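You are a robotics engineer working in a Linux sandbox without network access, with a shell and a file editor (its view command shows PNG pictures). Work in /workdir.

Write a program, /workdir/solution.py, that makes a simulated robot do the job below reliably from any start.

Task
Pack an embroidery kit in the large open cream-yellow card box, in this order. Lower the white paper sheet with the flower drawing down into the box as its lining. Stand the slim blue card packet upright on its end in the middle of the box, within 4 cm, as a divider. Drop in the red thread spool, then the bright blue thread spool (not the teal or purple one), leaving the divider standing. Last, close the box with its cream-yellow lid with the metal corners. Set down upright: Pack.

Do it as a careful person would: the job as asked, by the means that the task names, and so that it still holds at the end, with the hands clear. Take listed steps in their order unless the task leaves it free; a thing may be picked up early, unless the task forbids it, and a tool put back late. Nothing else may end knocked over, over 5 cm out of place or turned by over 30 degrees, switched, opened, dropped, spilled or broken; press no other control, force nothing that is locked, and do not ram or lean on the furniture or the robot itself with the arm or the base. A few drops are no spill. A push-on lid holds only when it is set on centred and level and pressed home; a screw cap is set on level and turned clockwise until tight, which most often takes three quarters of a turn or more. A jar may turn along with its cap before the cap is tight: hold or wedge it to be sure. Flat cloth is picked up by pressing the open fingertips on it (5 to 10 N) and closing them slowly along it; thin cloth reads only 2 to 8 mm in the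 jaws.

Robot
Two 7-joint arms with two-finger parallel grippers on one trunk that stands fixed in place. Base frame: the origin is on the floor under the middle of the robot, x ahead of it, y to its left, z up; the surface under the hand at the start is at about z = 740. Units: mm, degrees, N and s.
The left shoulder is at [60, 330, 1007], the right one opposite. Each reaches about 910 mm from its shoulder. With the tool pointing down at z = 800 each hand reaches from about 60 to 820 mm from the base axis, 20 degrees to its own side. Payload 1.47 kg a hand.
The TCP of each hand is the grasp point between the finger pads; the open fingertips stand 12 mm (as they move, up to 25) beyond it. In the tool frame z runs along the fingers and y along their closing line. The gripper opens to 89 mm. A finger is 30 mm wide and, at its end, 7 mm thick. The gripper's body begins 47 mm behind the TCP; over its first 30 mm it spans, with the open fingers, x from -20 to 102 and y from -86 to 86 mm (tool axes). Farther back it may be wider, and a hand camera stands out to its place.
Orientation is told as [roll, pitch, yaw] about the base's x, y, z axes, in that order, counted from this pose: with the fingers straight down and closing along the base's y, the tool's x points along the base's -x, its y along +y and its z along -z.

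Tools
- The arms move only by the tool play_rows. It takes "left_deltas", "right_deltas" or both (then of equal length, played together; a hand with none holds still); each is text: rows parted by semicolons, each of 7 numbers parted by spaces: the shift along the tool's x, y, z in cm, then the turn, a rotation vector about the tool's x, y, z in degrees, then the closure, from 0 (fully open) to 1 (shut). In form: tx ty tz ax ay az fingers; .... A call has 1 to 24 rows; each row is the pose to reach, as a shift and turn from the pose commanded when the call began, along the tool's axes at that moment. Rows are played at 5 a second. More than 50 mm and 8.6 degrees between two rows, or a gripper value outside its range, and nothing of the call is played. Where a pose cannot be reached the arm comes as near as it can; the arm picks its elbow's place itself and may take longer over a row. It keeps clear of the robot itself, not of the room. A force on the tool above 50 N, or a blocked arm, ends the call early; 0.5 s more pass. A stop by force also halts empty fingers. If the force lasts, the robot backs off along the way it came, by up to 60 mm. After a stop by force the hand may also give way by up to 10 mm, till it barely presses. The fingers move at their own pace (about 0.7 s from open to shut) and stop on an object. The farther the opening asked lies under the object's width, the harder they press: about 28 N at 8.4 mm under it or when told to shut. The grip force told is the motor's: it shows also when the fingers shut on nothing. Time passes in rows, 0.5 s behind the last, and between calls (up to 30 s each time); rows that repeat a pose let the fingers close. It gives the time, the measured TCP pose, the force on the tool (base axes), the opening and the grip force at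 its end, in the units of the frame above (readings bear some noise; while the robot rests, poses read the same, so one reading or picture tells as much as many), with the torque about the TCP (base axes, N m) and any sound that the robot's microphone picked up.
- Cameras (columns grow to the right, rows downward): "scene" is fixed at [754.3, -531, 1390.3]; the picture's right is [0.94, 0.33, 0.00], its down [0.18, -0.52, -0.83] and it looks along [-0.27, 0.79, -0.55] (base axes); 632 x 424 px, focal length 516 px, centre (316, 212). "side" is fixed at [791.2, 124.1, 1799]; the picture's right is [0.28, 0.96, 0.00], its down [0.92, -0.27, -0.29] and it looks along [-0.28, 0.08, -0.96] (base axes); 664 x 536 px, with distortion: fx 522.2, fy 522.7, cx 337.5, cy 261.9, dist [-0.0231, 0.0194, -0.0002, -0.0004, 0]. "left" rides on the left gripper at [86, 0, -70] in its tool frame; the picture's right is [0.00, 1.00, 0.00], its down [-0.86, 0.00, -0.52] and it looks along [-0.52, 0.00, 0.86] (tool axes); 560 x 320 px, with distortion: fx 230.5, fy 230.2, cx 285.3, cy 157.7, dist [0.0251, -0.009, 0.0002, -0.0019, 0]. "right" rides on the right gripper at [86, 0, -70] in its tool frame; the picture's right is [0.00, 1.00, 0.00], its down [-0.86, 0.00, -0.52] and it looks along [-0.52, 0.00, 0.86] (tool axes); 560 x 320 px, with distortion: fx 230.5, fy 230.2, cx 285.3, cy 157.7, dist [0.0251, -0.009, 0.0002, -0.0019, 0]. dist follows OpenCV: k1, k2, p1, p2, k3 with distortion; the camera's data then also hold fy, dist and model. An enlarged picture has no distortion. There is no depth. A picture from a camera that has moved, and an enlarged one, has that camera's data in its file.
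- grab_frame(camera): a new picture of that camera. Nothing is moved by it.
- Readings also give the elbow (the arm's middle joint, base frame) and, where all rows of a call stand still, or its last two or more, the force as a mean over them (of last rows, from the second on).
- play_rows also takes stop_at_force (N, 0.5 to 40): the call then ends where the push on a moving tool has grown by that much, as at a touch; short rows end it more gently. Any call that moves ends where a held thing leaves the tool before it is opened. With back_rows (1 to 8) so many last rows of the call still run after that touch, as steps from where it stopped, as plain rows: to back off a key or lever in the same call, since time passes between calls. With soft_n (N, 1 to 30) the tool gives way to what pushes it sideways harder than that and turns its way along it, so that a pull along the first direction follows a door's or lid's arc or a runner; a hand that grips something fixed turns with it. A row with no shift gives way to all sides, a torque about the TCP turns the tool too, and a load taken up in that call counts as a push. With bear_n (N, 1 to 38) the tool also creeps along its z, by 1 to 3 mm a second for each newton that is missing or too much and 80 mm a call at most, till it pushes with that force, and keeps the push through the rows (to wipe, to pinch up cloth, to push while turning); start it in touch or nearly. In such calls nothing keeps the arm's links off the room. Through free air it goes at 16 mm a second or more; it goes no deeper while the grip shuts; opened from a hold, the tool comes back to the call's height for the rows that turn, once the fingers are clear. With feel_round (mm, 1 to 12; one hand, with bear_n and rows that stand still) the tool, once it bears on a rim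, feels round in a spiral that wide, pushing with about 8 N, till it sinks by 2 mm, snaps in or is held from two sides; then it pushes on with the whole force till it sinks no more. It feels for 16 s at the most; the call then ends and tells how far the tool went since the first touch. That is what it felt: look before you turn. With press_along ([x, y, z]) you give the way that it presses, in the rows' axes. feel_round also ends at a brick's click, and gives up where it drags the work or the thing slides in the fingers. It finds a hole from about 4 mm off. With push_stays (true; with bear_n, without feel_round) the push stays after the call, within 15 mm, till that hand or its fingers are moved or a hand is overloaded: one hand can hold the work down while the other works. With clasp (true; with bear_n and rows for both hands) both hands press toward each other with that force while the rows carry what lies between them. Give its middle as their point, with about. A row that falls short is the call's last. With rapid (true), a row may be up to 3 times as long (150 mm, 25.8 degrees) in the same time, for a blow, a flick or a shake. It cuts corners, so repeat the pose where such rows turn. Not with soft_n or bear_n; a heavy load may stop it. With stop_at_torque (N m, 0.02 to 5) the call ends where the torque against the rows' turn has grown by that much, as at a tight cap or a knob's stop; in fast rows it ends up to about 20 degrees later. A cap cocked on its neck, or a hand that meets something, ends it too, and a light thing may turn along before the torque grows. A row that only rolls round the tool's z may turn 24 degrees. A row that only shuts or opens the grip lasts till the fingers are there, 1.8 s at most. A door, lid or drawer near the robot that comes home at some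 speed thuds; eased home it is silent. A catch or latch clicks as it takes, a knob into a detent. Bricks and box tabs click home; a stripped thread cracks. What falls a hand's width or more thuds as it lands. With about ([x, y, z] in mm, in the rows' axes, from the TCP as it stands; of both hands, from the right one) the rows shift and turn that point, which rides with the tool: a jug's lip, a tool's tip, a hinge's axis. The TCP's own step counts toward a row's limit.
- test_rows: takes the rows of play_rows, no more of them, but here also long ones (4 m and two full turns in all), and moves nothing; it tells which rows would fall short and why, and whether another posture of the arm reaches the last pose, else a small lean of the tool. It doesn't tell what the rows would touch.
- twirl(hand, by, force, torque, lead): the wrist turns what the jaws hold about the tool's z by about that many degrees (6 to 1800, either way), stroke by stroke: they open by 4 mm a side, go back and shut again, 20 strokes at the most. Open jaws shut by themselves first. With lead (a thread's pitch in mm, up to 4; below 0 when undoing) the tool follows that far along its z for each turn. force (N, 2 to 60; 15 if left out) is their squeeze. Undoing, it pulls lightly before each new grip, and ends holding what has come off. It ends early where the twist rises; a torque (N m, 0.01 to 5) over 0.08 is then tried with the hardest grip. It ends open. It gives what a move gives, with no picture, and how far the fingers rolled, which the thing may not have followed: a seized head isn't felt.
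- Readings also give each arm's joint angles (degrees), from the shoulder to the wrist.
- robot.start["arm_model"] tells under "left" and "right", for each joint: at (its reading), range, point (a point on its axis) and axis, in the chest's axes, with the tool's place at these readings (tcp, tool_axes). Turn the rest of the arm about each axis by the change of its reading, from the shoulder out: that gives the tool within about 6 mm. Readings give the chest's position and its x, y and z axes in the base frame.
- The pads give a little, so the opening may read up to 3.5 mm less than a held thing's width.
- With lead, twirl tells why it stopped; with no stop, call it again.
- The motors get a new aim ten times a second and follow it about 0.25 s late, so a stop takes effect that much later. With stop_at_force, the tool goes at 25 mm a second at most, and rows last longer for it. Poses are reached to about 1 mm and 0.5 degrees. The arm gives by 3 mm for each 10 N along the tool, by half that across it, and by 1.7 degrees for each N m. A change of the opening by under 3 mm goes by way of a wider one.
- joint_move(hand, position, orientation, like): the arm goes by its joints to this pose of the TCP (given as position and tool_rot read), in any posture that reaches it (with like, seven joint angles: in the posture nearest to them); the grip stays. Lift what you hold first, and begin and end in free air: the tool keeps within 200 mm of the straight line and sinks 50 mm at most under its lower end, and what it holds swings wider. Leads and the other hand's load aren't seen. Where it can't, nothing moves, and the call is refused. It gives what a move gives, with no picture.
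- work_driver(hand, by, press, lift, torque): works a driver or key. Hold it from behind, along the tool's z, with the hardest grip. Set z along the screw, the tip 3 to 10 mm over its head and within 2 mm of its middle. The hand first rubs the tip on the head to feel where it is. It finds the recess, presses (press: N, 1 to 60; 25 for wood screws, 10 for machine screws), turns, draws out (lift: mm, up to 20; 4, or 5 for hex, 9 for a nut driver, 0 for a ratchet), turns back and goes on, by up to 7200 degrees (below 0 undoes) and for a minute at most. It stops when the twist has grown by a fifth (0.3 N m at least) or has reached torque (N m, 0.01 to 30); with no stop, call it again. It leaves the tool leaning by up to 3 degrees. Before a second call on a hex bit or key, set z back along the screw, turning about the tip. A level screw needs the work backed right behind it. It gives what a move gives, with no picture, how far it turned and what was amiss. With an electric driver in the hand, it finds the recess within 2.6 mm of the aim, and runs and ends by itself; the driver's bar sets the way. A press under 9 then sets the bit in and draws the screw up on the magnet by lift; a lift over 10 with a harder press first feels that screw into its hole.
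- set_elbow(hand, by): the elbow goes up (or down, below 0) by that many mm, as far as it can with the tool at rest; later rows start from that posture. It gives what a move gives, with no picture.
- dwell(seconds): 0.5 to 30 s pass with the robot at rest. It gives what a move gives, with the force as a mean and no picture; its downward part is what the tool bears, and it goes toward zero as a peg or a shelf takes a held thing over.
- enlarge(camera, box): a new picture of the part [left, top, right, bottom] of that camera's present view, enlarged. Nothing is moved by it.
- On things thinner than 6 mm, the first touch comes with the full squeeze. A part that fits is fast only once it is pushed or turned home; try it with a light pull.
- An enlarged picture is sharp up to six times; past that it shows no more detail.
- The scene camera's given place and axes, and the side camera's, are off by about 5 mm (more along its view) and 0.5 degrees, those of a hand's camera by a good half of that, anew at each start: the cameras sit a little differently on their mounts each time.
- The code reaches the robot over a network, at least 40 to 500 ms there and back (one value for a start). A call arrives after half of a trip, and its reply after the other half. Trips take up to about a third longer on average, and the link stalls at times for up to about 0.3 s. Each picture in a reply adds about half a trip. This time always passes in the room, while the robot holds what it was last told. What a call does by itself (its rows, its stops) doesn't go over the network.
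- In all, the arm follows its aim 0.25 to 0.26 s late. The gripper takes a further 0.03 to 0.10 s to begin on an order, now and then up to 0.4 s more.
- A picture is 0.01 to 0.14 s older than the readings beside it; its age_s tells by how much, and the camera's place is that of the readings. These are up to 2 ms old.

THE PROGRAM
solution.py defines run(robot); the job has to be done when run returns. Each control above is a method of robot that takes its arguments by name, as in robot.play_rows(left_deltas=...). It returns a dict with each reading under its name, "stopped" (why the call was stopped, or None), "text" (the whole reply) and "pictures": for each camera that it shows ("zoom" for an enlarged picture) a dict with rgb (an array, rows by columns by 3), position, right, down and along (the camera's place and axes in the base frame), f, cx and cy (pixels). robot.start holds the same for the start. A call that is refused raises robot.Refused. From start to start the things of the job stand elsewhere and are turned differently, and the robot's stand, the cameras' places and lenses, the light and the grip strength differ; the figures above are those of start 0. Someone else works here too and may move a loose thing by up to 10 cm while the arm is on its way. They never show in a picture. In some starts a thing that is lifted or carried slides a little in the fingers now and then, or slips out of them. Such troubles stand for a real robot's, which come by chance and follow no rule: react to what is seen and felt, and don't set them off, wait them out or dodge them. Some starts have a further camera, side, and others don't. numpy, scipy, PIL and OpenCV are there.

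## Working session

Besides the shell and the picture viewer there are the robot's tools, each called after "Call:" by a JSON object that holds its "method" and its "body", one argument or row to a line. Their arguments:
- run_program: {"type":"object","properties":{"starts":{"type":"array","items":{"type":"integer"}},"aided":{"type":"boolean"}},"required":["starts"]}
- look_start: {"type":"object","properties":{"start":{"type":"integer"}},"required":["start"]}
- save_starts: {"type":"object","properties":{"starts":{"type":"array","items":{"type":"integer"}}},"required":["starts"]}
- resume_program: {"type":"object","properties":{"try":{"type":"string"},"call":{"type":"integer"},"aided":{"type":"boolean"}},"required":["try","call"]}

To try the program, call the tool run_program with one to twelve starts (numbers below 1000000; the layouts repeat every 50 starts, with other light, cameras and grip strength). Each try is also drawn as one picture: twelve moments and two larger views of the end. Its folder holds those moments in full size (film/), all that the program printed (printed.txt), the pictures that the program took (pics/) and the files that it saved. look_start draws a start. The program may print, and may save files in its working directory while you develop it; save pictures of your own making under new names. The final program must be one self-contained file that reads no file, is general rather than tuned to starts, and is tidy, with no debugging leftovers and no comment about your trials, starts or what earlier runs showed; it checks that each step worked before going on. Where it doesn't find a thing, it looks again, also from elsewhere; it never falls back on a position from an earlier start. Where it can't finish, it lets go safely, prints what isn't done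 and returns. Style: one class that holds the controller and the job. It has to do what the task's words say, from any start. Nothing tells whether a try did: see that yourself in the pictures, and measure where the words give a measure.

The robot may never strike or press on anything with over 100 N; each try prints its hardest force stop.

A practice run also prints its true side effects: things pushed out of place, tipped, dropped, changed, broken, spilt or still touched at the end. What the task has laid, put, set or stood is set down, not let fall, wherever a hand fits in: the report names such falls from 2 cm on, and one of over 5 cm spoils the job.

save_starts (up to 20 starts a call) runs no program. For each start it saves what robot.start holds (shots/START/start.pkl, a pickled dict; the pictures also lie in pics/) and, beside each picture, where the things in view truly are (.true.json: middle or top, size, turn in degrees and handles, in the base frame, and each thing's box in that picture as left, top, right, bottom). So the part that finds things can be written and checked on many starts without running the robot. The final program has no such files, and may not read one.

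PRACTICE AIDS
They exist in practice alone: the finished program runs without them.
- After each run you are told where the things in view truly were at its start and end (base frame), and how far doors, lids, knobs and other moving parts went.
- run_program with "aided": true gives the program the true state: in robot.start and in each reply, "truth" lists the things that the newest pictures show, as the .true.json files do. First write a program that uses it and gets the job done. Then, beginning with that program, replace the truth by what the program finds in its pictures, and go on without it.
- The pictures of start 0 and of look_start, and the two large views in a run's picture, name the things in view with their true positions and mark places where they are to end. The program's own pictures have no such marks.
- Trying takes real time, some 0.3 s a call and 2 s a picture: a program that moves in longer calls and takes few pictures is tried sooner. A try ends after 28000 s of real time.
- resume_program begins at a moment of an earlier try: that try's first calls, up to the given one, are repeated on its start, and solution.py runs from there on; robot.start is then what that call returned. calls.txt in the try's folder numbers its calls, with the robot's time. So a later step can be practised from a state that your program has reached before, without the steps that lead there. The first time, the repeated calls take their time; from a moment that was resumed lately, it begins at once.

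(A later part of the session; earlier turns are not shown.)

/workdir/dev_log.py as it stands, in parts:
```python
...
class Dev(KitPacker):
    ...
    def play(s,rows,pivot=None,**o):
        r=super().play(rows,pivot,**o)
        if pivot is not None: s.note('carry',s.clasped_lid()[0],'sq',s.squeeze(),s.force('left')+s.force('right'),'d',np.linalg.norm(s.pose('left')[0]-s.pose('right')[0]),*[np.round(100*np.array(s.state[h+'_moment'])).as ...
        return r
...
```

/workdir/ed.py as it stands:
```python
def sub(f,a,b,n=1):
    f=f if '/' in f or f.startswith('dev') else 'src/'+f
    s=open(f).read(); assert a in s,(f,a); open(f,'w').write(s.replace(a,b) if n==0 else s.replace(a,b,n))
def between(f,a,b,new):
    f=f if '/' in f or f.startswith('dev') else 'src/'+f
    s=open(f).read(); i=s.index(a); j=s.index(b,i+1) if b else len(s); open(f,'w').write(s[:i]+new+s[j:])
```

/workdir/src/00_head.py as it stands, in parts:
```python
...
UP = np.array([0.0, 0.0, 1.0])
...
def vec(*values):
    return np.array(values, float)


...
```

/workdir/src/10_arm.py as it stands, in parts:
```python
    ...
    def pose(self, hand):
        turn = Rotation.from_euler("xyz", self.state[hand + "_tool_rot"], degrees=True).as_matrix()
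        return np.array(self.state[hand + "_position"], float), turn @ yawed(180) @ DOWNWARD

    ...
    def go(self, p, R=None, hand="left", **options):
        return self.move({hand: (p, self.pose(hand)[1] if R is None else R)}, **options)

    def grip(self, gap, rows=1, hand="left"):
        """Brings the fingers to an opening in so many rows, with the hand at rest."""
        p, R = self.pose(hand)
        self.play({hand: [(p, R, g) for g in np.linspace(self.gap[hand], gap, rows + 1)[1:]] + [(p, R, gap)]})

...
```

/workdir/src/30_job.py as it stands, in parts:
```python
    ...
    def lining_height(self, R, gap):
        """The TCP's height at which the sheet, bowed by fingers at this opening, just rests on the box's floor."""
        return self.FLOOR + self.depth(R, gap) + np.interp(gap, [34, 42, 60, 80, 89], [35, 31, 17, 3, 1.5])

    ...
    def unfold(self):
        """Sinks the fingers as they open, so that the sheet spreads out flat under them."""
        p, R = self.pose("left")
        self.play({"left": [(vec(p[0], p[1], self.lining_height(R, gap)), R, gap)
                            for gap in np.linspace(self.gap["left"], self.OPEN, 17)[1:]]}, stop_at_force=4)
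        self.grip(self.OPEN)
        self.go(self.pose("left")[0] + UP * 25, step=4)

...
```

```bash
cd /workdir; cat src/30_job.py
```

```text
    # ------------------------------------------------------------------ taking and placing

    def box_point(self, x, y, height):
        box = self.things["box"]
        return vec(box.p[0], box.p[1], height) + box.R @ vec(x, y, 0)

    def over_box(self, p):
        box = self.things["box"]
        return bool(np.all(np.abs((p - box.p) @ box.R)[:2] < self.SIZE["box"][:2] / 2))

    def support(self, p):
        return self.FLOOR if self.over_box(p) else self.TABLE

    def drag(self, name):
        """Draws a thing that the fingers cannot get round into the open, with the shut fingertips on top of it."""
        thing, hand = self.things[name], self.hand_points(0)
        prisms, corners = self.prisms((name,), self.over_box(thing.p)), self.corners(name, thing)
        way = max((yawed(angle)[:, 0] * length for angle, length in product(range(0, 360, 20), (30, 55, 80))),
                  key=lambda way: self.clearance(corners + way, prisms) - np.linalg.norm(thing.p + way - self.spare_place) / 10)
        spot = thing.p + UP * self.extent(name, UP) / 2 + unit(way) * self.extent(name, unit(way)) / 8
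        tools = [(self.tool(heading, pitch), pitch) for heading, pitch in product(range(0, 360, 15), range(-30, 41, 10))]
        push = self.choose([Record(p=vec(*(spot - self.fingertip(0) * R[:, 2])[:2], spot[2] + self.depth(R, 0)), R=R,
                                   points=np.vstack([hand, hand + way @ R]), cost=(pitch / 10) ** 2)
                            for R, pitch in tools], prisms, "get at the " + name)
        self.travel(vec(*push.p[:2], self.TRAVEL), push.R, gap=0)
        if not self.descend(push.p + UP * 8, push.R, margin=4) or self.go(push.p - UP * 8, push.R, step=2, stop_at_force=2):
            p, R = self.pose("left")
            self.play({"left": [(p + way * k, R, 0) for k in np.linspace(-0.15, 1, 22).clip(0)]},
                      bear_n=4, press_along=[float(value) for value in -UP @ R])
        self.rise(self.TRAVEL, step=20)
        self.find(name)

    def hover(self, name, plan):
        """Brings the hand over a planned pose and looks again, till the thing that the plan is about has stayed put."""
        for _ in range(8):
            try:
                chosen, before = plan(), self.things[name]
            except RuntimeError:
                if self.carrying:
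                    raise
                self.drag(name)
                continue
            above = vec(*chosen.p[:2], self.TRAVEL if self.carrying else max(chosen.p[2] + 100, 882))
            if self.travel(above, chosen.R, gap=chosen.gap, step=25 if self.carrying else 40):
                return None
            if not self.recognise(name, [self.look()]):
                self.find(name)
                if self.displacement(name, before) < 9:
                    self.travel(above, chosen.R, step=25)
            if self.displacement(name, before) < 9:
                turn = yawed(wrapped(self.things[name].yaw - before.yaw, 180))
                chosen.p, chosen.R = self.things[name].p + turn @ (chosen.p - before.p), turn @ chosen.R
                return chosen
        raise RuntimeError("the %s does not stay in one place" % name)

    def descend(self, p, R, margin=6.0):
        """Goes down to a pose, stopping at a touch; tells whether it came within the margin."""
        above = vec(*p[:2], min(self.pose("left")[0][2], self.RIM + 90))
        if not self.go(above, self.within_reach("left", above, R), step=20):
            self.go(p, R, step=5, stop_at_force=6)
        return np.linalg.norm(self.pose("left")[0] - p) < margin

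    def grasps(self, name, pitches):
        """The ways to take a thing by two of its sides, the narrow way round being the cheaper."""
        thing, options = self.things[name], []
        for turn, pitch, play in product((0, 90, 180, 270), pitches, (36, 26, 16)):
            R = self.tool(thing.yaw + turn, pitch)
            width = self.extent(name, R[:, 1])
            height = max(self.support(thing.p) + 2.5 + self.depth(R, width - 4), thing.p[2] + self.extent(name, UP) / 2 - 17)
            if width < 60:
                gap = min(width + play, self.OPEN)
                options.append(Record(p=vec(*(thing.p - 10 * R[:, 2])[:2], height), R=R, pitch=pitch, width=width, gap=gap,
                                      points=self.hand_points(gap), cost=(36 - play) / 5 + 12 * (width > 40)))
        return options

    def holds(self, grasp):
        return abs(self.state["left_opening"] - grasp.width) < 6 and self.state["left_gripper_force"] > 8

    def pick(self, name, plan):
        """Grasps and lifts a thing; returns the grasp if it is in the hand."""
        grasp = self.hover(name, plan)
        if grasp and self.descend(grasp.p, grasp.R):
            self.grip(grasp.width - 7, rows=6)
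            self.grip(0)
            self.carrying = name
            if self.holds(grasp) and not self.rise(self.TRAVEL, step=20) and self.holds(grasp):
                return grasp
        return None

    def lower_into_box(self, plan, margin, held):
        """Takes what the hand holds down to a planned pose in the box; returns the pose if it got there."""
        for _ in range(4):
            place = self.hover("box", plan)
            if not held():
                return None
            if place and self.descend(place.p, place.R, margin):
                return place
            self.rise(self.TRAVEL, step=20)
        raise RuntimeError("something is in the way of the %s" % self.carrying)

    def let_go(self, play):
        """Eases the fingers off what they hold, opens them a little and lifts the hand clear."""
        width = self.state["left_opening"]
        if self.carrying and width > 6:
            self.grip(width - 5)
            self.grip(min(width + 8, self.OPEN), rows=5)
            self.grip(min(width + play, self.OPEN))
        self.carrying = None
        self.rise(self.TRAVEL, step=20)

    # ------------------------------------------------------------------ the sheet

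    def plan_pinch(self):
        sheet, points = self.things["sheet"], self.hand_points(self.OPEN)
        options = [Record(p=sheet.p + yawed(sheet.yaw) @ vec(shift, 0, 13), R=self.tool(sheet.yaw + flip + skew),
                          gap=self.OPEN, points=points, cost=(shift / 4) ** 2 + (skew / 5) ** 2)
                   for flip, skew, shift in product((0, 180), range(-24, 25, 6), range(-24, 25, 4))]
        return self.choose(options, self.prisms(), "pinch the sheet")

    def pinch(self, grasp, gap):
        """Presses the open fingertips on the sheet and gathers it into a loose bow, which leaves no fold."""
        if not self.descend(grasp.p + UP * 7, grasp.R) or not self.go(grasp.p - UP * 13, grasp.R, step=3, stop_at_force=3):
            return False
        p, R = self.pose("left")
        self.play({"left": [(p, R, self.OPEN)] * 2}, bear_n=8)
        p, R = self.pose("left")
        self.play({"left": [(p + UP * (self.fingertip(g) - self.fingertip(self.OPEN)), R, g)
                            for g in np.linspace(self.OPEN, gap, 11)[1:]]}, bear_n=8)
        p, R = self.pose("left")
        self.play({"left": [(p + UP * z, R, gap - 22 * np.interp(z, [6, 14, 24, 45], [0, 0.25, 0.55, 1]))
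                            for z in (3, 6, 10, 14, 19, 24, 30, 36, 45, 60, 80)]})
        self.rise(self.TRAVEL, step=20)
        return not any(left.match > 0.66 and np.linalg.norm(left.p - grasp.p) < 70 for left in self.drawings(self.look()))

    def lining_height(self, R, gap):
        """The TCP's height at which the sheet, bowed by fingers at this opening, just rests on the box's floor."""
        return self.FLOOR + self.depth(R, gap) + np.interp(gap, [34, 42, 60, 80, 89], [35, 31, 17, 3, 1.5])

    def plan_lining(self, hold, skew):
        """The pose in which the held sheet meets the floor, corners first, with room for the hand to open and sink."""
        box, points, options = self.things["box"], self.hand_points(self.OPEN), []
        for turn, pitch in product(range(0, 360, 15), (7, 11, 15, 20)):
            R = self.tool(box.yaw + turn, pitch)
            cost = (wrapped(turn + skew, 180) / 10) ** 2 + ((pitch - 7) / 5) ** 2
            for x, y in product(range(-30, 31, 10), (-24, 0, 24)):
                p = self.box_point(x, y, self.lining_height(R, self.OPEN)) - yawed(box.yaw + turn) @ hold
                options.append(Record(p=p, R=R, gap=None, points=points, cost=cost + (x / 14) ** 2 + (y / 24) ** 2))
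        place = self.choose(options, self.prisms(hollow=True), "lower the sheet into the box")
        place.p = vec(*place.p[:2], self.lining_height(place.R, self.gap["left"]))
        return place

    def unfold(self):
        """Sinks the fingers as they open, so that the sheet spreads out flat under them."""
        p, R = self.pose("left")
        self.play({"left": [(vec(p[0], p[1], self.lining_height(R, gap)), R, gap)
                            for gap in np.linspace(self.gap["left"], self.OPEN, 17)[1:]]}, stop_at_force=4)
        self.grip(self.OPEN)
        self.go(self.pose("left")[0] + UP * 25, step=4)

    def lay_sheet(self, attempt):
        grasp = self.hover("sheet", self.plan_pinch)
        if grasp and self.pinch(grasp, max(56 - 8 * attempt, 40)):
            self.carrying = "sheet"
            sheet, heading = self.things["sheet"], azimuth(grasp.R[:, 0])
            hold = (sheet.p - grasp.p) @ yawed(heading) * vec(1, 1, 0)
            self.lower_into_box(lambda: self.plan_lining(hold, sheet.yaw - heading), 15, lambda: True)
            self.unfold()
            self.carrying = None
        self.rise(self.TRAVEL, gap=self.OPEN, step=20)

    def lined(self, view):
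        """Whether a good part of the sheet shows on the floor of the box."""
        floor = np.array([self.box_point(x, y, self.FLOOR) for x in range(-100, 101, 5) for y in range(-135, 136, 5)])
        pixels = self.project(view, floor)
        paper = (self.sample(self.layer(view, "box"), pixels) < 0.1) & (self.sample(view.rgb.min(axis=2) * view.free, pixels) > 100)
        return 25 * paper.sum() > 0.35 * np.prod(self.SIZE["sheet"][:2])

    # ------------------------------------------------------------------ the packet

    def upright(self):
        return self.things["packet"].R[2, 2] > 0.9

    def plan_standing(self, grasp, in_box):
        """A pose 12 mm above the one in which the held packet rests in the box's middle, or on a spare place."""
        box, options = self.things["box"], []
        points = np.vstack([self.hand_points(grasp.width + 30), grasp.corners])
        feet = [self.box_point(0, 0, self.FLOOR)] if in_box else [
            self.spare_place + vec(x, y, 0) for x, y in product((0, -50, 50), repeat=2)]
        for foot, turn in product(feet, range(0, 360, 10)):
            cost = (wrapped(turn, 90 if grasp.width > 40 else 180) / 30) ** 2 if in_box else np.linalg.norm(foot - feet[0]) / 50
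            options.append(Record(p=foot - yawed(box.yaw + turn) @ grasp.hold + UP * 12, R=self.tool(box.yaw + turn, grasp.final),
                                  gap=0, points=points, cost=cost))
        return self.choose(options, self.prisms(("packet",), in_box), "set the packet down")

    def packet_grasp(self, grasp, shift, top):
        """A grasp moved along the packet, with the pitch and the hold at which the given side of the packet is on top."""
        packet, p = self.things["packet"], grasp.p + shift
        final = grasp.pitch if top[2] > 0.5 else grasp.pitch - 90 * np.sign(grasp.pitch)
        foot = packet.p - top * self.extent("packet", top) / 2
        return Record(**{**vars(grasp), "p": p}, final=final, hold=self.tool(0, final) @ ((foot - p) @ grasp.R),
                      corners=(self.corners("packet", packet) - p) @ grasp.R)

    def plan_packet(self):
        """A grasp at the packet's top; if it lies, a slanted one at an end, which a quarter turn brings to the top.

        Where there is no room for that, any grasp will do that gets it into the open.
        """
        packet, upright, options, costs = self.things["packet"], self.upright(), [], {}
        for grasp in self.grasps("packet", (0, 5, 10, 15, 20, -10) if upright else (-35, -25, -15, 50, 60, 70)):
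            top = UP if upright else -np.sign(grasp.pitch) * unit(grasp.R[:, 0] * vec(1, 1, 0))
            grasp = self.packet_grasp(grasp, top * 35 * (not upright), top)
            if grasp.pitch not in costs:
                try:
                    costs[grasp.pitch] = self.plan_standing(grasp, upright).cost
                except RuntimeError:
                    costs[grasp.pitch] = np.inf
            grasp.cost += costs[grasp.pitch] + ((abs(grasp.final) - 45 * (not upright)) / 12) ** 2
            options.append(grasp)
        for grasp, shift in product([] if upright else self.grasps("packet", range(-20, 31, 10)), range(-36, 37, 18)):
            options.append(self.packet_grasp(grasp, packet.R[:, 2] * shift, UP))
            options[-1].cost += 70 + (grasp.pitch / 15) ** 2 + (shift / 20) ** 2
        return self.choose(options, self.prisms(("packet",), self.over_box(packet.p)), "grasp the packet")

    def stand_packet(self, attempt):
        grasp, place = self.pick("packet", self.plan_packet), None
        if grasp and self.upright():
            place = self.lower_into_box(lambda: self.plan_standing(grasp, True), 15, lambda: self.holds(grasp))
        elif grasp:
            place = self.plan_standing(grasp, False)
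            self.travel(vec(*place.p[:2], self.TRAVEL), place.R, step=25)
            self.descend(place.p, place.R)
        if place and self.holds(grasp):
            self.go(place.p - UP * 30, place.R, step=1.5, stop_at_force=3)
            self.things["packet"] = Record(p=place.p * vec(1, 1, 0) + UP * (self.TABLE + 55), R=np.eye(3), yaw=0.0)
        self.let_go(30)

    # ------------------------------------------------------------------ the spools

    def plan_spool(self, name):
        options = self.grasps(name, (0, 10, 20, -10, 30))
        for grasp in options:
            grasp.cost += ((grasp.pitch - 8) / 10) ** 2
        return self.choose(options, self.prisms((name,), self.over_box(self.things[name].p)), "grasp the " + name)

    def plan_drop(self, name, grasp):
        """A pose just over the box's floor, well away from the divider."""
        box, options = self.things["box"], []
        points = np.vstack([self.hand_points(grasp.width + 12), list(product((-30, 0, 30), (-15, 15), (0, 28)))])
        places = [(self.box_point(x, y, self.FLOOR + grasp.p[2] - self.TABLE + 3), (x / 60) ** 2 + ((abs(y) - 85) / 20) ** 2)
                  for x, y in product((-60, -30, 0, 30, 60), (-95, -80, -65, 65, 80, 95))]
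        for turn, pitch in product(range(0, 360, 15), (0, 15, 30)):
            R = self.tool(box.yaw + turn, pitch)
            options += [Record(p=p + UP * (0.3 * pitch + fall), R=R, gap=0, points=points, cost=cost + (pitch / 15) ** 2 + (fall / 10) ** 2)
                        for (p, cost), fall in product(places, (0, 15, 30))]
        return self.choose(options, self.prisms((name,), hollow=True), "put the %s into the box" % name)

    def drop_spool(self, name):
        grasp = self.pick(name, lambda: self.plan_spool(name))
        if grasp:
            self.lower_into_box(lambda: self.plan_drop(name, grasp), 20, lambda: self.holds(grasp))
        self.let_go(12)
```

```bash
cd /workdir; cat src/40_lid.py src/50_run.py; cat dev_log.py; cat x8.py; cat x6.py
```

```text
    # ------------------------------------------------------------------ the lid
    # The pose of the clasped lid is the middle of its skirt's lower edge, and its rotation.

    def clasp_poses(self, plan, gap):
        """Both hands' poses in the lid's frame, the left one on the side with the plan's azimuth."""
        poses = {}
        for hand, outward in zip(self.HANDS, (plan.side, plan.side + 180)):
            R = turned(yawed(plan.side) @ vec(-plan.lean, 0, 0)) @ self.tool(outward + 180, plan.pitch)
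            touch = (yawed(outward) @ vec(self.SIZE["lid"][plan.side // 90 % 2] / 2 + gap, 0, 16)
                     + yawed(plan.side) @ vec(0, plan.offset, 0))
            poses[hand] = (touch - R @ vec(15, 0, self.fingertip(self.CLASP_GAP)), R)
        return poses

    @staticmethod
    def riding(poses, p, R):
        return {hand: (p + R @ q, R @ Q) for hand, (q, Q) in poses.items()}

    def lid_base(self):
        lid = self.things["lid"]
        return lid.p - lid.R[:, 2] * self.SIZE["lid"][2] / 2, lid.R

    def plan_clasp(self):
        lid, box = self.things["lid"], self.things["box"]
        start, end = self.lid_base()[0], self.box_point(0, 0, self.RIM + 30)
        points, prisms = self.hand_points(self.CLASP_GAP), self.prisms(("lid",))
        nearest = wrapped(box.yaw - lid.yaw, 180)
        options = []
        turns = [turn for turn in (nearest - 180, nearest, nearest + 180) if abs(turn) < 125]
        for side, (offset, lean), pitch, turn in product(
                (0, 90, 180, 270), ((-25, 0), (0, 0), (25, 0), (30, 5), (40, 9), (55, 10)), (15, 22, 30), turns):
            plan = Record(side=side, offset=offset, lean=lean, pitch=pitch, turn=turn)
            poses = self.clasp_poses(plan, 0)
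            way = [(start, lid.R)] + [(vec(*(start + (end - start) * k)[:2], end[2]), yawed(lid.yaw + turn * k))
                                      for k in np.linspace(0, 1, 4)]
            strain = sum(max(self.strain(hand, *self.riding(poses, *pose)[hand]) for pose in way) for hand in self.HANDS)
            room = min(self.clearance(p + points @ R.T, prisms)
                       for p, R in self.riding(self.clasp_poses(plan, 8), start, lid.R).values())
            plan.cost = strain + (offset / 35) ** 2 + (lean / 10) ** 2 + ((pitch - 22) / 8) ** 2 + excess(-room, -8, 2)
            options.append(plan)
        return min(options, key=lambda option: option.cost)

    def hands_beside_lid(self, plan, gap, height, **options):
        p, R = self.lid_base()
        goals = self.riding(self.clasp_poses(plan, gap), p + UP * height, R)
        return self.move({hand: (q, self.within_reach(hand, q, Q)) for hand, (q, Q) in goals.items()},
                         gap=self.CLASP_GAP, **options)

    def across(self):
        return unit(self.pose("left")[0] - self.pose("right")[0])

    def squeeze(self):
        return (self.force("left") - self.force("right")) @ self.across() / 2

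    def hand_marks(self):
        return np.vstack([p + 60 * np.vstack([R.T, -R.T]) for p, R in map(self.pose, self.HANDS)])

    def clasped_lid(self):
        """The lid's pose, from where the hands that clasp it are now."""
        marks = self.hand_marks()
        middle, held = marks.mean(axis=0), self.clasp.marks.mean(axis=0)
        R = Rotation.align_vectors(marks - middle, self.clasp.marks - held)[0].as_matrix()
        return middle - R @ held, R

    def take_lid(self, wary):
        """Measures the box and the lid with both cameras and clasps the lid by its skirt; tells whether that worked.

        When wary, it goes on only if a second look shows both where they were.
        """
        views = {name: [self.find(name)] for name in self.LARGE}
        self.park("left")
        self.tolerance = 4.0
        later = {"box": [self.look_at(self.box_point(0, 0, self.RIM), 330, "right")]}
        self.park("right")
        plan = self.plan_clasp()
        self.hands_beside_lid(plan, 25, 150)
        later["lid"] = [self.look(hand) for hand in self.HANDS]
        for name in self.LARGE:
            views[name] += [view for view in later[name] if self.confirms(name, view)]
        if wary and min(map(len, views.values())) == 1:
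            return False
        self.things["box"], self.things["lid"] = self.calibrate(
            self.sightings + [(name, self.things[name], views[name]) for name in self.LARGE])[-2:]
        self.hands_beside_lid(plan, 14, 45)
        if self.hands_beside_lid(plan, 9, 0, step=5, stop_at_force=8):
            return False
        self.hands_beside_lid(plan, 4, 0, step=5)
        self.play({hand: [(*self.pose(hand), self.CLASP_GAP)] * 8 for hand in self.HANDS}, bear_n=self.SQUEEZE, clasp=True)
        p, R = self.lid_base()
        p += self.across() * ((self.pose("left")[0] + self.pose("right")[0]) / 2 - p).dot(self.across())
        self.clasp = Record(marks=(self.hand_marks() - p) @ R, yaw=self.things["lid"].yaw + plan.turn, home=(p, R))
        return self.squeeze() > self.SQUEEZE / 2

    def clasp_rows(self, hand, pivot, shift, swing, parts):
        """A hand's rows for carrying the lid, giving way to the twist on its wrist so that both fingertips bear."""
        p, R = self.pose(hand)
        relief = yawed(1.3 * self.state[hand + "_moment"][2])
        return [(p + relief @ (pivot - p) + shift * k, turned(swing * k) @ relief @ R, self.CLASP_GAP) for k in parts]

    def carry(self, p, R, step=10.0, rows=6, turn=1.5, **options):
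        """Takes the clasped lid straight to a pose, so many rows at a time; tells whether it got there freely."""
        for _ in range(40):
            p0, R0 = self.clasped_lid()
            swing = Rotation.from_matrix(R @ R0.T).as_rotvec(degrees=True)
            count = int(np.ceil(max(np.linalg.norm(p - p0) / step, np.linalg.norm(swing) / turn, 1)))
            parts = np.linspace(0, 1, count + 1)[1:rows + 1]
            stopped = self.play({hand: self.clasp_rows(hand, p0, p - p0, swing, parts) for hand in self.HANDS},
                                p0, bear_n=self.SQUEEZE, clasp=True, **options)
            if stopped or self.squeeze() < self.SQUEEZE / 3 or (self.force("left") + self.force("right"))[2] > 5:
                return False
            if count <= rows:
                return np.linalg.norm(self.clasped_lid()[0] - p) < 8
        return False

    def nest(self, side, play):
        """Hooks one corner of the lid over the box, draws the box into it and lowers the lid; tells whether it is home."""
        level = yawed(self.clasp.yaw + wrapped(self.things["box"].yaw - self.clasp.yaw, 180))
        rim, half = self.box_point(0, 0, self.RIM), self.SIZE["lid"] / 2
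        x, y = (level[:, axis] * np.sign(level[:, axis] @ vec(-1, side, 0)) for axis in (0, 1))
        tilted = turned(np.degrees(np.cross(UP, 9 * (x / half[0] + y / half[1])))) @ level
        hooked, drawn = rim + (x + y) * play, rim - (x + y) * (play - 2)
        if (self.carry(hooked + UP * 24, tilted, step=5, turn=1) and self.carry(hooked + UP * 4, tilted, step=2.5, rows=2)
                and self.carry(drawn + UP * 4, tilted, step=2.5) and self.carry(drawn - UP * 13, level, step=2, rows=2, turn=0.6)
                and self.carry(drawn - UP * 23, level, step=2.5, rows=2)):
            self.carry(drawn - UP * 36, level, step=1.5, rows=10, stop_at_force=8)
        return self.clasped_lid()[0][2] < self.RIM - 25

    def release_lid(self):
        """Parts the hands and takes them up and away."""
        if self.clasp:
            goals = {hand: (self.pose(hand)[0] + self.across() * side * 14, self.pose(hand)[1])
                     for hand, side in zip(self.HANDS, (1, -1))}
            for _ in range(3):
                if not self.move(goals, step=4):
                    break
        self.clasp = None
        for hand in self.HANDS:
            self.rise(self.TRAVEL, hand, step=25)
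        self.park("right")

    def lift_lid(self):
        p, R = self.clasped_lid()
        return self.carry(vec(p[0], p[1], max(p[2], self.RIM + 30)), R, step=6)

    def return_lid(self):
        p, R = self.clasp.home
        if self.lift_lid() and self.carry(vec(p[0], p[1], self.RIM + 30), R) and self.carry(p + UP * 12, R, step=3, rows=3):
            self.carry(p - UP * 6, R, step=1.5, rows=12, stop_at_force=6)

    def put_lid_on(self, wary):
        """Tries to seat the lid; if it will not go on, puts it back. Tells whether the hands felt it go home."""
        home = False
        if self.take_lid(wary):
            for side, play in ((-1, 9), (1, 15)):
                if self.lift_lid() and self.carry(self.box_point(0, 0, self.RIM + 30), yawed(self.clasp.yaw)):
                    home = self.nest(side, play)
                if home or self.squeeze() < self.SQUEEZE / 3:
                    break
            else:
                self.return_lid()
        self.release_lid()
        return home

    def close_box(self):
        for attempt in range(5):
            home = self.put_lid_on(wary=attempt == 0)
            if home:
                self.things["lid"] = Record(p=self.box_point(0, 0, self.RIM - 13), R=self.things["box"].R, yaw=self.things["box"].yaw)
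            self.find("lid")
            offset = self.things["lid"].p - self.box_point(0, 0, self.RIM - 13)
            if np.linalg.norm(offset[:2]) < 30 and (home or abs(offset[2]) < 4):
                return
        raise RuntimeError("the lid does not go on")

    # ------------------------------------------------------------------ the job

    def in_place(self, name):
        thing = self.things[name]
        if name == "packet":
            return self.upright() and np.linalg.norm((thing.p - self.things["box"].p)[:2]) < 30
        return self.over_box(thing.p)

    def inspect(self, names):
        """Looks into the box and notes which of the things handled so far are packed as they should be."""
        view = self.find("box")
        for name in names:
            if name == "sheet" and (name in self.done or self.lined(view)):
                self.done.add(name)
                continue
            if not self.recognise(name, [view]):
                self.find(name)
            self.done = self.done | {name} if self.in_place(name) else self.done - {name}

    def pack(self):
        attempts = {}
        while not self.done.issuperset(self.CONTENTS):
            name = next(name for name in self.CONTENTS if name not in self.done)
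            attempt = attempts[name] = attempts.get(name, -1) + 1
            if attempt == 7:
                raise RuntimeError("the %s does not get into the box as it should" % name)
            if name == "sheet":
                self.lay_sheet(attempt)
            elif name == "packet":
                self.stand_packet(attempt)
            else:
                self.drop_spool(name)
            self.inspect(attempts)

    def give_up(self):
        """Sets down whatever is held, and clears the hands."""
        if self.clasp:
            self.return_lid()
        elif self.carrying:
            self.travel(vec(*self.spare_place[:2], self.TRAVEL), self.tool(0), step=25)
            self.descend(self.spare_place + UP * 20, self.tool(0))
            self.let_go(50)
        self.release_lid()

    def work(self):
        try:
            self.park("right")
            self.survey()
            self.pack()
            self.close_box()
            self.done.add("lid")
            self.park("left")
        except (RuntimeError, self.robot.Refused) as trouble:
            print("Stopped: %s. Not done: %s." % (
                trouble, ", ".join(name for name in self.CONTENTS + ("lid",) if name not in self.done) or "nothing"))
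            try:
                self.give_up()
            except (RuntimeError, self.robot.Refused) as trouble:
                print("The hands could not be cleared: %s." % trouble)


def run(robot):
    KitPacker(robot).work()

import pickle, time, traceback
NAMES={'cream storage box':'box','cream storage box lid':'lid','pattern sheet':'sheet','bead pack':'packet'}
class Dev(KitPacker):
    def __init__(s,robot):
        super().__init__(robot); s.log=open('log.txt','w'); s.n=0; s.truth={}; s.raw={}; s.calls=0; s.cur=None; s.tag=''
        s.read(robot.start)
    def note(s,*a):
        with np.printoptions(precision=1,suppress=True,linewidth=200):
            print('%6.1f #%d'%(s.state['t'],s.calls),*[round(float(v),2) if isinstance(v,(float,np.floating)) else v for v in a],file=s.log,flush=True)
    def read(s,rep):
        tr=rep.get('truth')
        if not tr: return
        sp=[]
        for t in (tr['things'] if isinstance(tr,dict) else tr):
            if 'top' in t: continue
            if t['name']=='thread spool':
                if t['centre'][0]<860 and abs(t['size'][2]-56)<1.5 and abs(t['size'][0]-30)<1.5: sp.append(t)
            elif t['name'] in NAMES: s.put(NAMES[t['name']],t)
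        if len(sp)==2:
            for n,t in zip(s.SPOOLS,sp): s.put(n,t)
        elif len(sp)==1 and 'red spool' in s.truth:
            n=min(s.SPOOLS,key=lambda n:np.linalg.norm(s.truth[n].p-sp[0]['centre']))
            if s.cur in s.SPOOLS and np.linalg.norm(s.truth[n].p-sp[0]['centre'])>8: n=s.cur
            s.put(n,sp[0])
    def put(s,n,t):
        p=np.array(t['centre'],float)
        if n=='sheet':
            c=np.array(t['corners']); e=c[0]-c[3]+c[1]-c[2]; yaw=azimuth(e); p=np.r_[c.mean(0)[:2],c[:,2].min()]; tilt=t['top_z']-p[2]
        elif n in s.SPOOLS: yaw=24; tilt=t['tilt']
        else: yaw=t['yaw']; tilt=t['tilt']
        old=s.truth.get(n)
        if old is None or np.linalg.norm(old.p-p)>2.5 or abs(wrapped(old.yaw-yaw))>2.5 or abs(old.tilt-tilt)>(2.5 if n!='lid' else 0.5): s.note('   TRUE',n,p,yaw,'tilt',tilt)
        s.truth[n]=Record(p=p,yaw=yaw,R=yawed(yaw),tilt=tilt); s.raw[n]=t
    def call(s,control,**a):
        rep=super().call(control,**a); s.calls+=1; s.read(rep)
        if rep.get('stopped'): s.note('  stop',rep['stopped'][:70],s.pose('left')[0],s.force('left'),'open',s.state['left_opening'])
        for line in rep.get('text','').split('\n'):
            if any(w in line.lower() for w in ('sound','heard','short','thud')): s.note('  text',line[:160])
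        return rep
    def choose(s,o,pr,what):
        t=time.process_time(); b=super().choose(o,pr,what)
        if what!='set the packet down' or s.carrying:
            l,h=s.lean_and_heading(b.R); s.note(' plan',what,b.p,'head',round(h),'lean',round(np.linalg.norm(l)),'gap',b.gap,'cost',b.cost,'room',b.room,'cpu',time.process_time()-t)
        return b
    def view(s,cam,pic):
        s.n+=1; v=super().view(cam,pic); v.n=s.n
        pickle.dump(dict(pic=pic,cam=cam,truth={k:vars(x) for k,x in s.truth.items()},things={k:vars(x) for k,x in s.things.items()},mount=s.mount,white=s.white,carrying=s.carrying,state={k:x for k,x in s.state.items() if k not in('pictures','arm_model','truth','text')}),open('v%02d_x_%s.pkl'%(s.n,cam),'wb'))
        return v
    def err(s,n,t):
        T=s.truth.get(n); return np.r_[t.p-T.p,wrapped(t.yaw-T.yaw,90 if n=='sheet' else 180)] if T else ''
    def recognise(s,n,views):
        t0=time.process_time(); ok=super().recognise(n,views); t=s.things.get(n)
        if ok: s.note('see',n,[v.n for v in views],t.p,round(t.yaw),'m',t.match,'s',t.shown,'err',s.err(n,t),'cpu',time.process_time()-t0)
        else: s.note('MISS',n,[v.n for v in views])
        return ok
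    def calibrate(s,S):
        r=super().calibrate(S); s.note('calib',*[s.err(x[0],t) for x,t in zip(S,r)][-2:],*s.mount.values()); return r
    def drag(s,n):
        s.note('drag',n); super().drag(n)
    def lined(s,v):
        r=super().lined(v); s.note('lined',r); return r
    def pinch(s,g,gap):
        r=super().pinch(g,gap); s.note('pinch',gap,r); return r
    def plan_clasp(s):
        r=super().plan_clasp(); s.note(r); return r
    def play(s,rows,pivot=None,**o):
        r=super().play(rows,pivot,**o)
        if pivot is not None: s.note('carry',s.clasped_lid()[0],'sq',s.squeeze(),s.force('left')+s.force('right'),'d',np.linalg.norm(s.pose('left')[0]-s.pose('right')[0]),*[np.round(100*np.array(s.state[h+'_moment'])).astype(int) for h in s.HANDS],s.state['left_opening'],s.state['right_opening'])
        return r
    def nest(s,*a):
        r=super().nest(*a); s.note('nest',a,r); return r
    def drop_spool(s,n):
        s.cur=n; super().drop_spool(n)
    def inspect(s,n):
        super().inspect(n); s.note('DONE',sorted(s.done),np.round(s.state['left_joint angles']).astype(int))
    def give_up(s):
        s.note(traceback.format_exc()); super().give_up()
def run(robot):
    d=Dev(robot)
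    try: d.work()
    except Exception as e:
        d.note(traceback.format_exc()); print('CRASH',repr(e))
    print('end t',d.state['t'],'calls',d.calls)

class Fault(Dev):
    CONTENTS=('sheet','packet'); dropped=False
    def pick(s,name,plan):
        g=super().pick(name,plan)
        if g and not s.dropped:
            s.dropped=True; rng=np.random.default_rng(int(s.truth['box'].p.sum())+SEED)
            p=s.box_point(rng.uniform(-110,110),rng.uniform(-140,140),990)
            s.travel(p,s.tool(azimuth(p-s.shoulder['left'])+rng.uniform(-90,90),rng.uniform(5,30))); s.grip(60); s.call('dwell',seconds=1)
            t=s.truth['packet']; b=s.truth['box']; print('landed',np.round((t.p-b.p)@b.R),'tilt',t.tilt); s.note('DROPPED'); return None
        return g
    def close_box(s): pass
SEED=0
def run(robot):
    d=Fault(robot)
    try: d.work()
    except Exception as e:
        d.note(traceback.format_exc()); print('CRASH',repr(e))

PROFILES={'B':([34,41,45,60,80,89],[46,42,33,18,5,3]),
          'C':([34,41,45,60,80,89],[46,42,34,24,13,10]),
          'A':([34,42,60,80,89],[35,31,17,3,1.5])}
PROFILES['D']=([34,41,45,60,80,89],[41,34,28,16,3,1.5])
ORDER='DDDD'
def run(robot):
    d=Dev(robot); np.set_printoptions(precision=0,suppress=True,linewidth=200)
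    d.things=dict(d.truth); d.tolerance=2
    d.look=lambda *a,**k:None; d.drawings=lambda v:[]
    first=int(d.truth['packet'].p[0])%2
    for cycle in range(1):
        out=[]; b0=d.truth['box']; d.things['box']=b0; name=ORDER[(cycle+first)%4]; G,Z=PROFILES[name]
        d.lining_height=lambda R,gap:744+d.depth(R,gap)+np.interp(gap,G,Z)
        def rep(tag):
            t=d.raw['sheet']; p,R=d.pose('left'); C=np.array(t['corners']); c=(C-p)@R; y=np.sort(c[:,1]); z=np.sort(C[:,2]-744)
            out.append('%s z%d top%d y%d/%d'%(tag,z[0],t['top_z']-744,y[:2].mean(),y[2:].mean()))
        if cycle:
            C=np.array(d.raw['sheet']['corners']); e=max((C[1]-C[0],C[3]-C[0]),key=np.linalg.norm); yaw=azimuth(e)-90
            d.things['sheet']=s=Record(p=np.r_[C.mean(0)[:2],744],yaw=yaw,R=yawed(yaw))
            pts=d.hand_points(89)
            try: g=d.choose([Record(p=s.p+yawed(yaw)@vec(sh,0,13),R=d.tool(yaw+f+k),gap=89,points=pts,cost=(sh/4)**2+(k/5)**2) for f,k,sh in product((0,180),range(-12,13,6),range(-24,25,4))],d.prisms(hollow=True),'x')
            except RuntimeError: print('no room'); break
        else: g=d.plan_pinch()
        d.travel(vec(*g.p[:2],900),g.R,gap=89); d.pinch(g,56); d.carrying='sheet'
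        if d.truth['sheet'].p[2]<800: print('not picked'); d.carrying=None; d.grip(89); continue
        sheet, heading = d.things["sheet"], azimuth(g.R[:, 0]); hold = (sheet.p - g.p) @ yawed(heading) * vec(1, 1, 0)
        pl=d.plan_lining(hold,sheet.yaw-heading); R=pl.R
        d.travel(vec(*pl.p[:2],990),R,step=25); d.go(vec(*pl.p[:2],850),R,step=20); d.go(pl.p,R,step=5); rep('in')
        at=lambda gap:(vec(*pl.p[:2],d.lining_height(R,gap)),R,gap)
        d.play({'left':[at(37.5),at(41)]}); rep('41')
        d.play({'left':[at(gap) for gap in np.linspace(41,89,15)[1:]]},stop_at_force=4); rep('89')
        d.go(d.pose('left')[0]+UP*25,step=4); rep('up'); d.carrying=None; d.rise(900); rep('end')
        print(name,' | '.join(out),'| box %d'%np.linalg.norm(d.truth['box'].p-b0.p))
```

```bash
cd /workdir; cat ed.py ph.py sm.py sv.py; python - <<'E'
from ed import *
sub('src/30_job.py','np.interp(gap, [34, 42, 60, 80, 89], [35, 31, 17, 3, 1.5])','np.interp(gap, [34, 41, 45, 60, 80, 89], [46, 42, 34, 24, 13, 10])')
sub('src/30_job.py','''"""The TCP's height at which the sheet, bowed by fingers at this opening, just rests on the box's floor."""''','''"""The TCP's height at which the sheet, bowed by fingers at this opening, barely reaches the box's floor."""''')
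between('src/30_job.py','    def unfold(self):','    def lay_sheet','''    def unfold(self):
        """Sinks the fingers as they open, so that the sheet spreads out flat under them without being pressed."""
        p, R = self.pose("left")
        for gaps in (np.linspace(self.gap["left"], 41, 3), np.linspace(41, self.OPEN, 15)):
            self.play({"left": [(vec(p[0], p[1], self.lining_height(R, gap)), R, gap) for gap in gaps[1:]]}, stop_at_force=4)
        self.grip(self.OPEN)
        self.go(self.pose("left")[0] + UP * 25, step=4)

''')
sub('src/30_job.py','''R=R,
                                   points=np.vstack([hand, hand + way @ R])''','''R=R, gap=0,
                                   points=np.vstack([hand, hand + way @ R])''')
E
grep -n -A12 "def unfold" src/30_job.py; grep -v "^ *$" runs/035_start37/log.txt | cut -c1-170 | sed -n 18,70p
```

```text
def sub(f,a,b,n=1):
    f=f if '/' in f or f.startswith('dev') else 'src/'+f
    s=open(f).read(); assert a in s,(f,a); open(f,'w').write(s.replace(a,b) if n==0 else s.replace(a,b,n))
def between(f,a,b,new):
    f=f if '/' in f or f.startswith('dev') else 'src/'+f
    s=open(f).read(); i=s.index(a); j=s.index(b,i+1) if b else len(s); open(f,'w').write(s[:i]+new+s[j:])
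import glob,pickle,time,sys,numpy as np,cv2
exec(''.join(open(f).read() for f in sorted(glob.glob('/workdir/src/*.py'))),globals())
from pl import load
np.set_printoptions(precision=1,suppress=True,linewidth=200)
ST=load('/workdir/shots/0/start.pkl')
def new(): return KitPacker(Record(start=ST))
def getview(k,f):
    d=load(f); k.carrying=d.get("carrying", "x" if "_box_" in f else None)
    d=load(f); k.state.update(d['state']); v=k.view(d['cam'],d['pic']); v.truth={n:Record(**t) for n,t in d['truth'].items()}; v.tag=f.split('_start')[-1][:-4]; v.state=d['state']; return v
def files(r,pat): return sorted(glob.glob(r+'/v*_'+pat+'*.pkl'))
RUNS=sorted(glob.glob('runs/01[12]_*'))
def err(t,T,per=180): return np.r_[t.p-T.p,wrapped(t.yaw-T.yaw,per)]
def draw(k,v,things=(),size=(480,274),masks=('box','packet','red spool','blue spool','sheet')):
    im=(v.rgb*(0.5+0.5*v.free[...,None]))[:,:,::-1].astype(np.uint8).copy()
    for n,c in zip(('box','packet','red spool','blue spool','sheet'),((0,200,0),(255,255,0),(255,0,255),(0,255,255),(0,0,255))):
        if n in masks:
            m=k.layer(v,n)>0.5; im[m]=(im[m]*0.4+np.array(c)*0.6).astype(np.uint8)
    for n,t in things:
        for u in k.project(v,t.p+k.outline(v,n,t)[0]@t.R.T): cv2.circle(im,tuple(np.round(u).astype(int)),1,(0,0,255),-1)
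    im=cv2.resize(im,size,interpolation=cv2.INTER_AREA); cv2.putText(im,v.tag,(3,12),0,0.4,(0,0,255),1); return im
def mont(ims,n):
    while len(ims)%n: ims.append(ims[0]*0)
    cv2.imwrite('/workdir/m.png',np.vstack([np.hstack(ims[i:i+n]) for i in range(0,len(ims),n)]))
def full(f):
    """controller in the state it had when the view was taken"""
    d=load(f); k=new(); k.mount=d['mount']; k.white=d['white']; k.things={n:Record(**t) for n,t in d['things'].items()}
    k.tolerance=2.0 if k.things else 4.0
    return k,getview(k,f)
def vf(r,n): return glob.glob('runs/%s/v%02d_*.pkl'%(r,n))[0]
"""summary of logs: only the notable lines"""
import sys,glob,re,numpy as np
for r in sorted(glob.glob('runs/%s_*'%sys.argv[1]),key=lambda s:int(s.split('start')[-1])):
    L=open(r+'/log.txt').read().split('\n'); out=[]
    for l in L:
        m=re.search(r'see (\w+ ?\w*) \[.*err \[([^\]]*)\]',l)
        if m:
            e=np.array(m.group(2).split(),float)
            if np.abs(e[:3]).max()>5.5 or (abs(e[3])>9 and 'spool' not in l): out.append(re.sub(r' cpu.*','',l))
        elif any(w in l for w in ('MISS','Error','False','thud','short')) or ('stop' in l and 'changed by as muc' not in l): out.append(l[:170])
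    done=[l for l in L if 'DONE' in l]
    print('==',r[5:],'inspects',len(done),'last',L[-2][:14])
    for l in out[:int(sys.argv[2]) if len(sys.argv)>2 else 14]: print('   ',re.sub(r' +',' ',l))
"""sv.py run:view[,view..] ... : draw views with masks and the believed outlines"""
from ph import *
ims=[]; masks=('box','packet','red spool','blue spool') if '-m' in sys.argv else ()
for a in sys.argv[1:]:
    if a[0]=='-': continue
    r,ns=a.split(':'); r=r.replace('_','_start')
    for n in ns.split(','):
        k,v=full(vf(r,int(n))); ims.append(draw(k,v,[(n,t) for n,t in k.things.items() if n!='sheet'] if '-n' not in sys.argv else [],masks=masks,size=(480,274) if '-l' not in sys.argv else (700,400)))
mont(ims,3 if '-l' not in sys.argv else 2)
153:    def unfold(self):
154-        """Sinks the fingers as they open, so that the sheet spreads out flat under them without being pressed."""
155-        p, R = self.pose("left")
156-        for gaps in (np.linspace(self.gap["left"], 41, 3), np.linspace(41, self.OPEN, 15)):
157-            self.play({"left": [(vec(p[0], p[1], self.lining_height(R, gap)), R, gap) for gap in gaps[1:]]}, stop_at_force=4)
158-        self.grip(self.OPEN)
159-        self.go(self.pose("left")[0] + UP * 25, step=4)
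160-
161-    def lay_sheet(self, attempt):
162-        grasp = self.hover("sheet", self.plan_pinch)
163-        if grasp and self.pinch(grasp, max(56 - 8 * attempt, 40)):
164-            self.carrying = "sheet"
165-            sheet, heading = self.things["sheet"], azimuth(grasp.R[:, 0])
  61.2 #23    TRUE sheet [378.8 302.  782. ] 3.32 tilt 73.0
  63.5 #24    TRUE sheet [379.8 301.  932. ] 3.32 tilt 74.0
  63.5 #25 pinch 56 True
  63.5 #25  plan lower the sheet into the box [645.9 192.7 759.4] head -14 lean 7 gap None cost 0.51 room 20.5 cpu 0.01
  68.7 #26    TRUE sheet [651.  192.5 931. ] 79.7 tilt 70.0
  68.7 #27 see box [7] [655.9 189.8 802. ] 166 m 0.69 s 0.5 err [0.9 0.8 0.  0.4] cpu 0.08
  70.1 #28    TRUE sheet [651.5 191.2 898. ] 79.81 tilt 70.0
  75.5 #29    TRUE sheet [654.  192.2 780. ] 79.58 tilt 71.0
  77.8 #30    TRUE sheet [652.2 192.8 749. ] 78.94 tilt 71.0
  81.7 #31    TRUE sheet [650.5 193.2 744. ] 79.87 tilt 7.0
  89.1 #36 see box [8] [655.5 190.  802. ] 166 m 0.81 s 0.96 err [0.5 1.  0.  0.2] cpu 0.08
  89.1 #36 lined True
  89.1 #36 DONE ['sheet'] [  5  -2   8 102   1  59   0]
  89.1 #36  plan grasp the packet [532.9 475.7 833. ] head -59 lean 0 gap 56.0 cost 0.0 room 34.1 cpu 0.0
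  94.0 #39 see packet [9] [534.3 474.8 795. ] -59 m 0.82 s 1.0 err [ 1.3  0.8  0.  -0.4] cpu 0.74
 108.1 #44    TRUE packet [534. 476. 949.] 121.0 tilt 1
 112.2 #45    TRUE packet [583. 135. 945.] -117.0 tilt 10
 113.7 #46    TRUE sheet [651.  193.2 744. ] 79.49 tilt 5.0
 113.7 #46    TRUE packet [590. 149. 799.] -117.0 tilt 1
 113.7 #46   text heard: thud
 115.3 #47 DROPPED
 122.6 #52 see box [10] [655.3 190.1 802. ] 166 m 0.77 s 0.97 err [0.3 1.1 0.  0.3] cpu 0.08
 122.6 #52 MISS packet [10]
 129.1 #55 MISS packet [11]
 134.5 #59 MISS packet [12]
 141.5 #63 MISS packet [13]
 146.0 #67 MISS packet [14]
 149.2 #70 MISS packet [15]
 153.7 #74 MISS packet [16]
 159.5 #78 MISS packet [17]
 165.9 #82 MISS packet [18]
 172.2 #87 MISS packet [19]
 177.9 #90 MISS packet [20]
 183.6 #94 MISS packet [21]
 188.2 #98 MISS packet [22]
 194.7 #102 MISS packet [23]
 203.8 #106 MISS packet [24]
 203.8 #106 Traceback (most recent call last):
  File "solution.py", line 1103, in work
    self.pack()
    ~~~~~~~~~^^
  File "solution.py", line 1087, in pack
    self.inspect(attempts)
    ~~~~~~~~~~~~^^^^^^^^^^
  File "solution.py", line 1193, in inspect
    super().inspect(n); s.note('DONE',sorted(s.done),np.round(s.state['left_joint angles']).astype(int))
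    ~~~~~~~~~~~~~~~^^^
  File "solution.py", line 1071, in inspect
    self.find(name)
    ~~~~~~~~~^^^^^^
  File "solution.py", line 593, in find
    raise RuntimeError("the %s is not to be seen" % name)
RuntimeError: the packet is not to be seen
```

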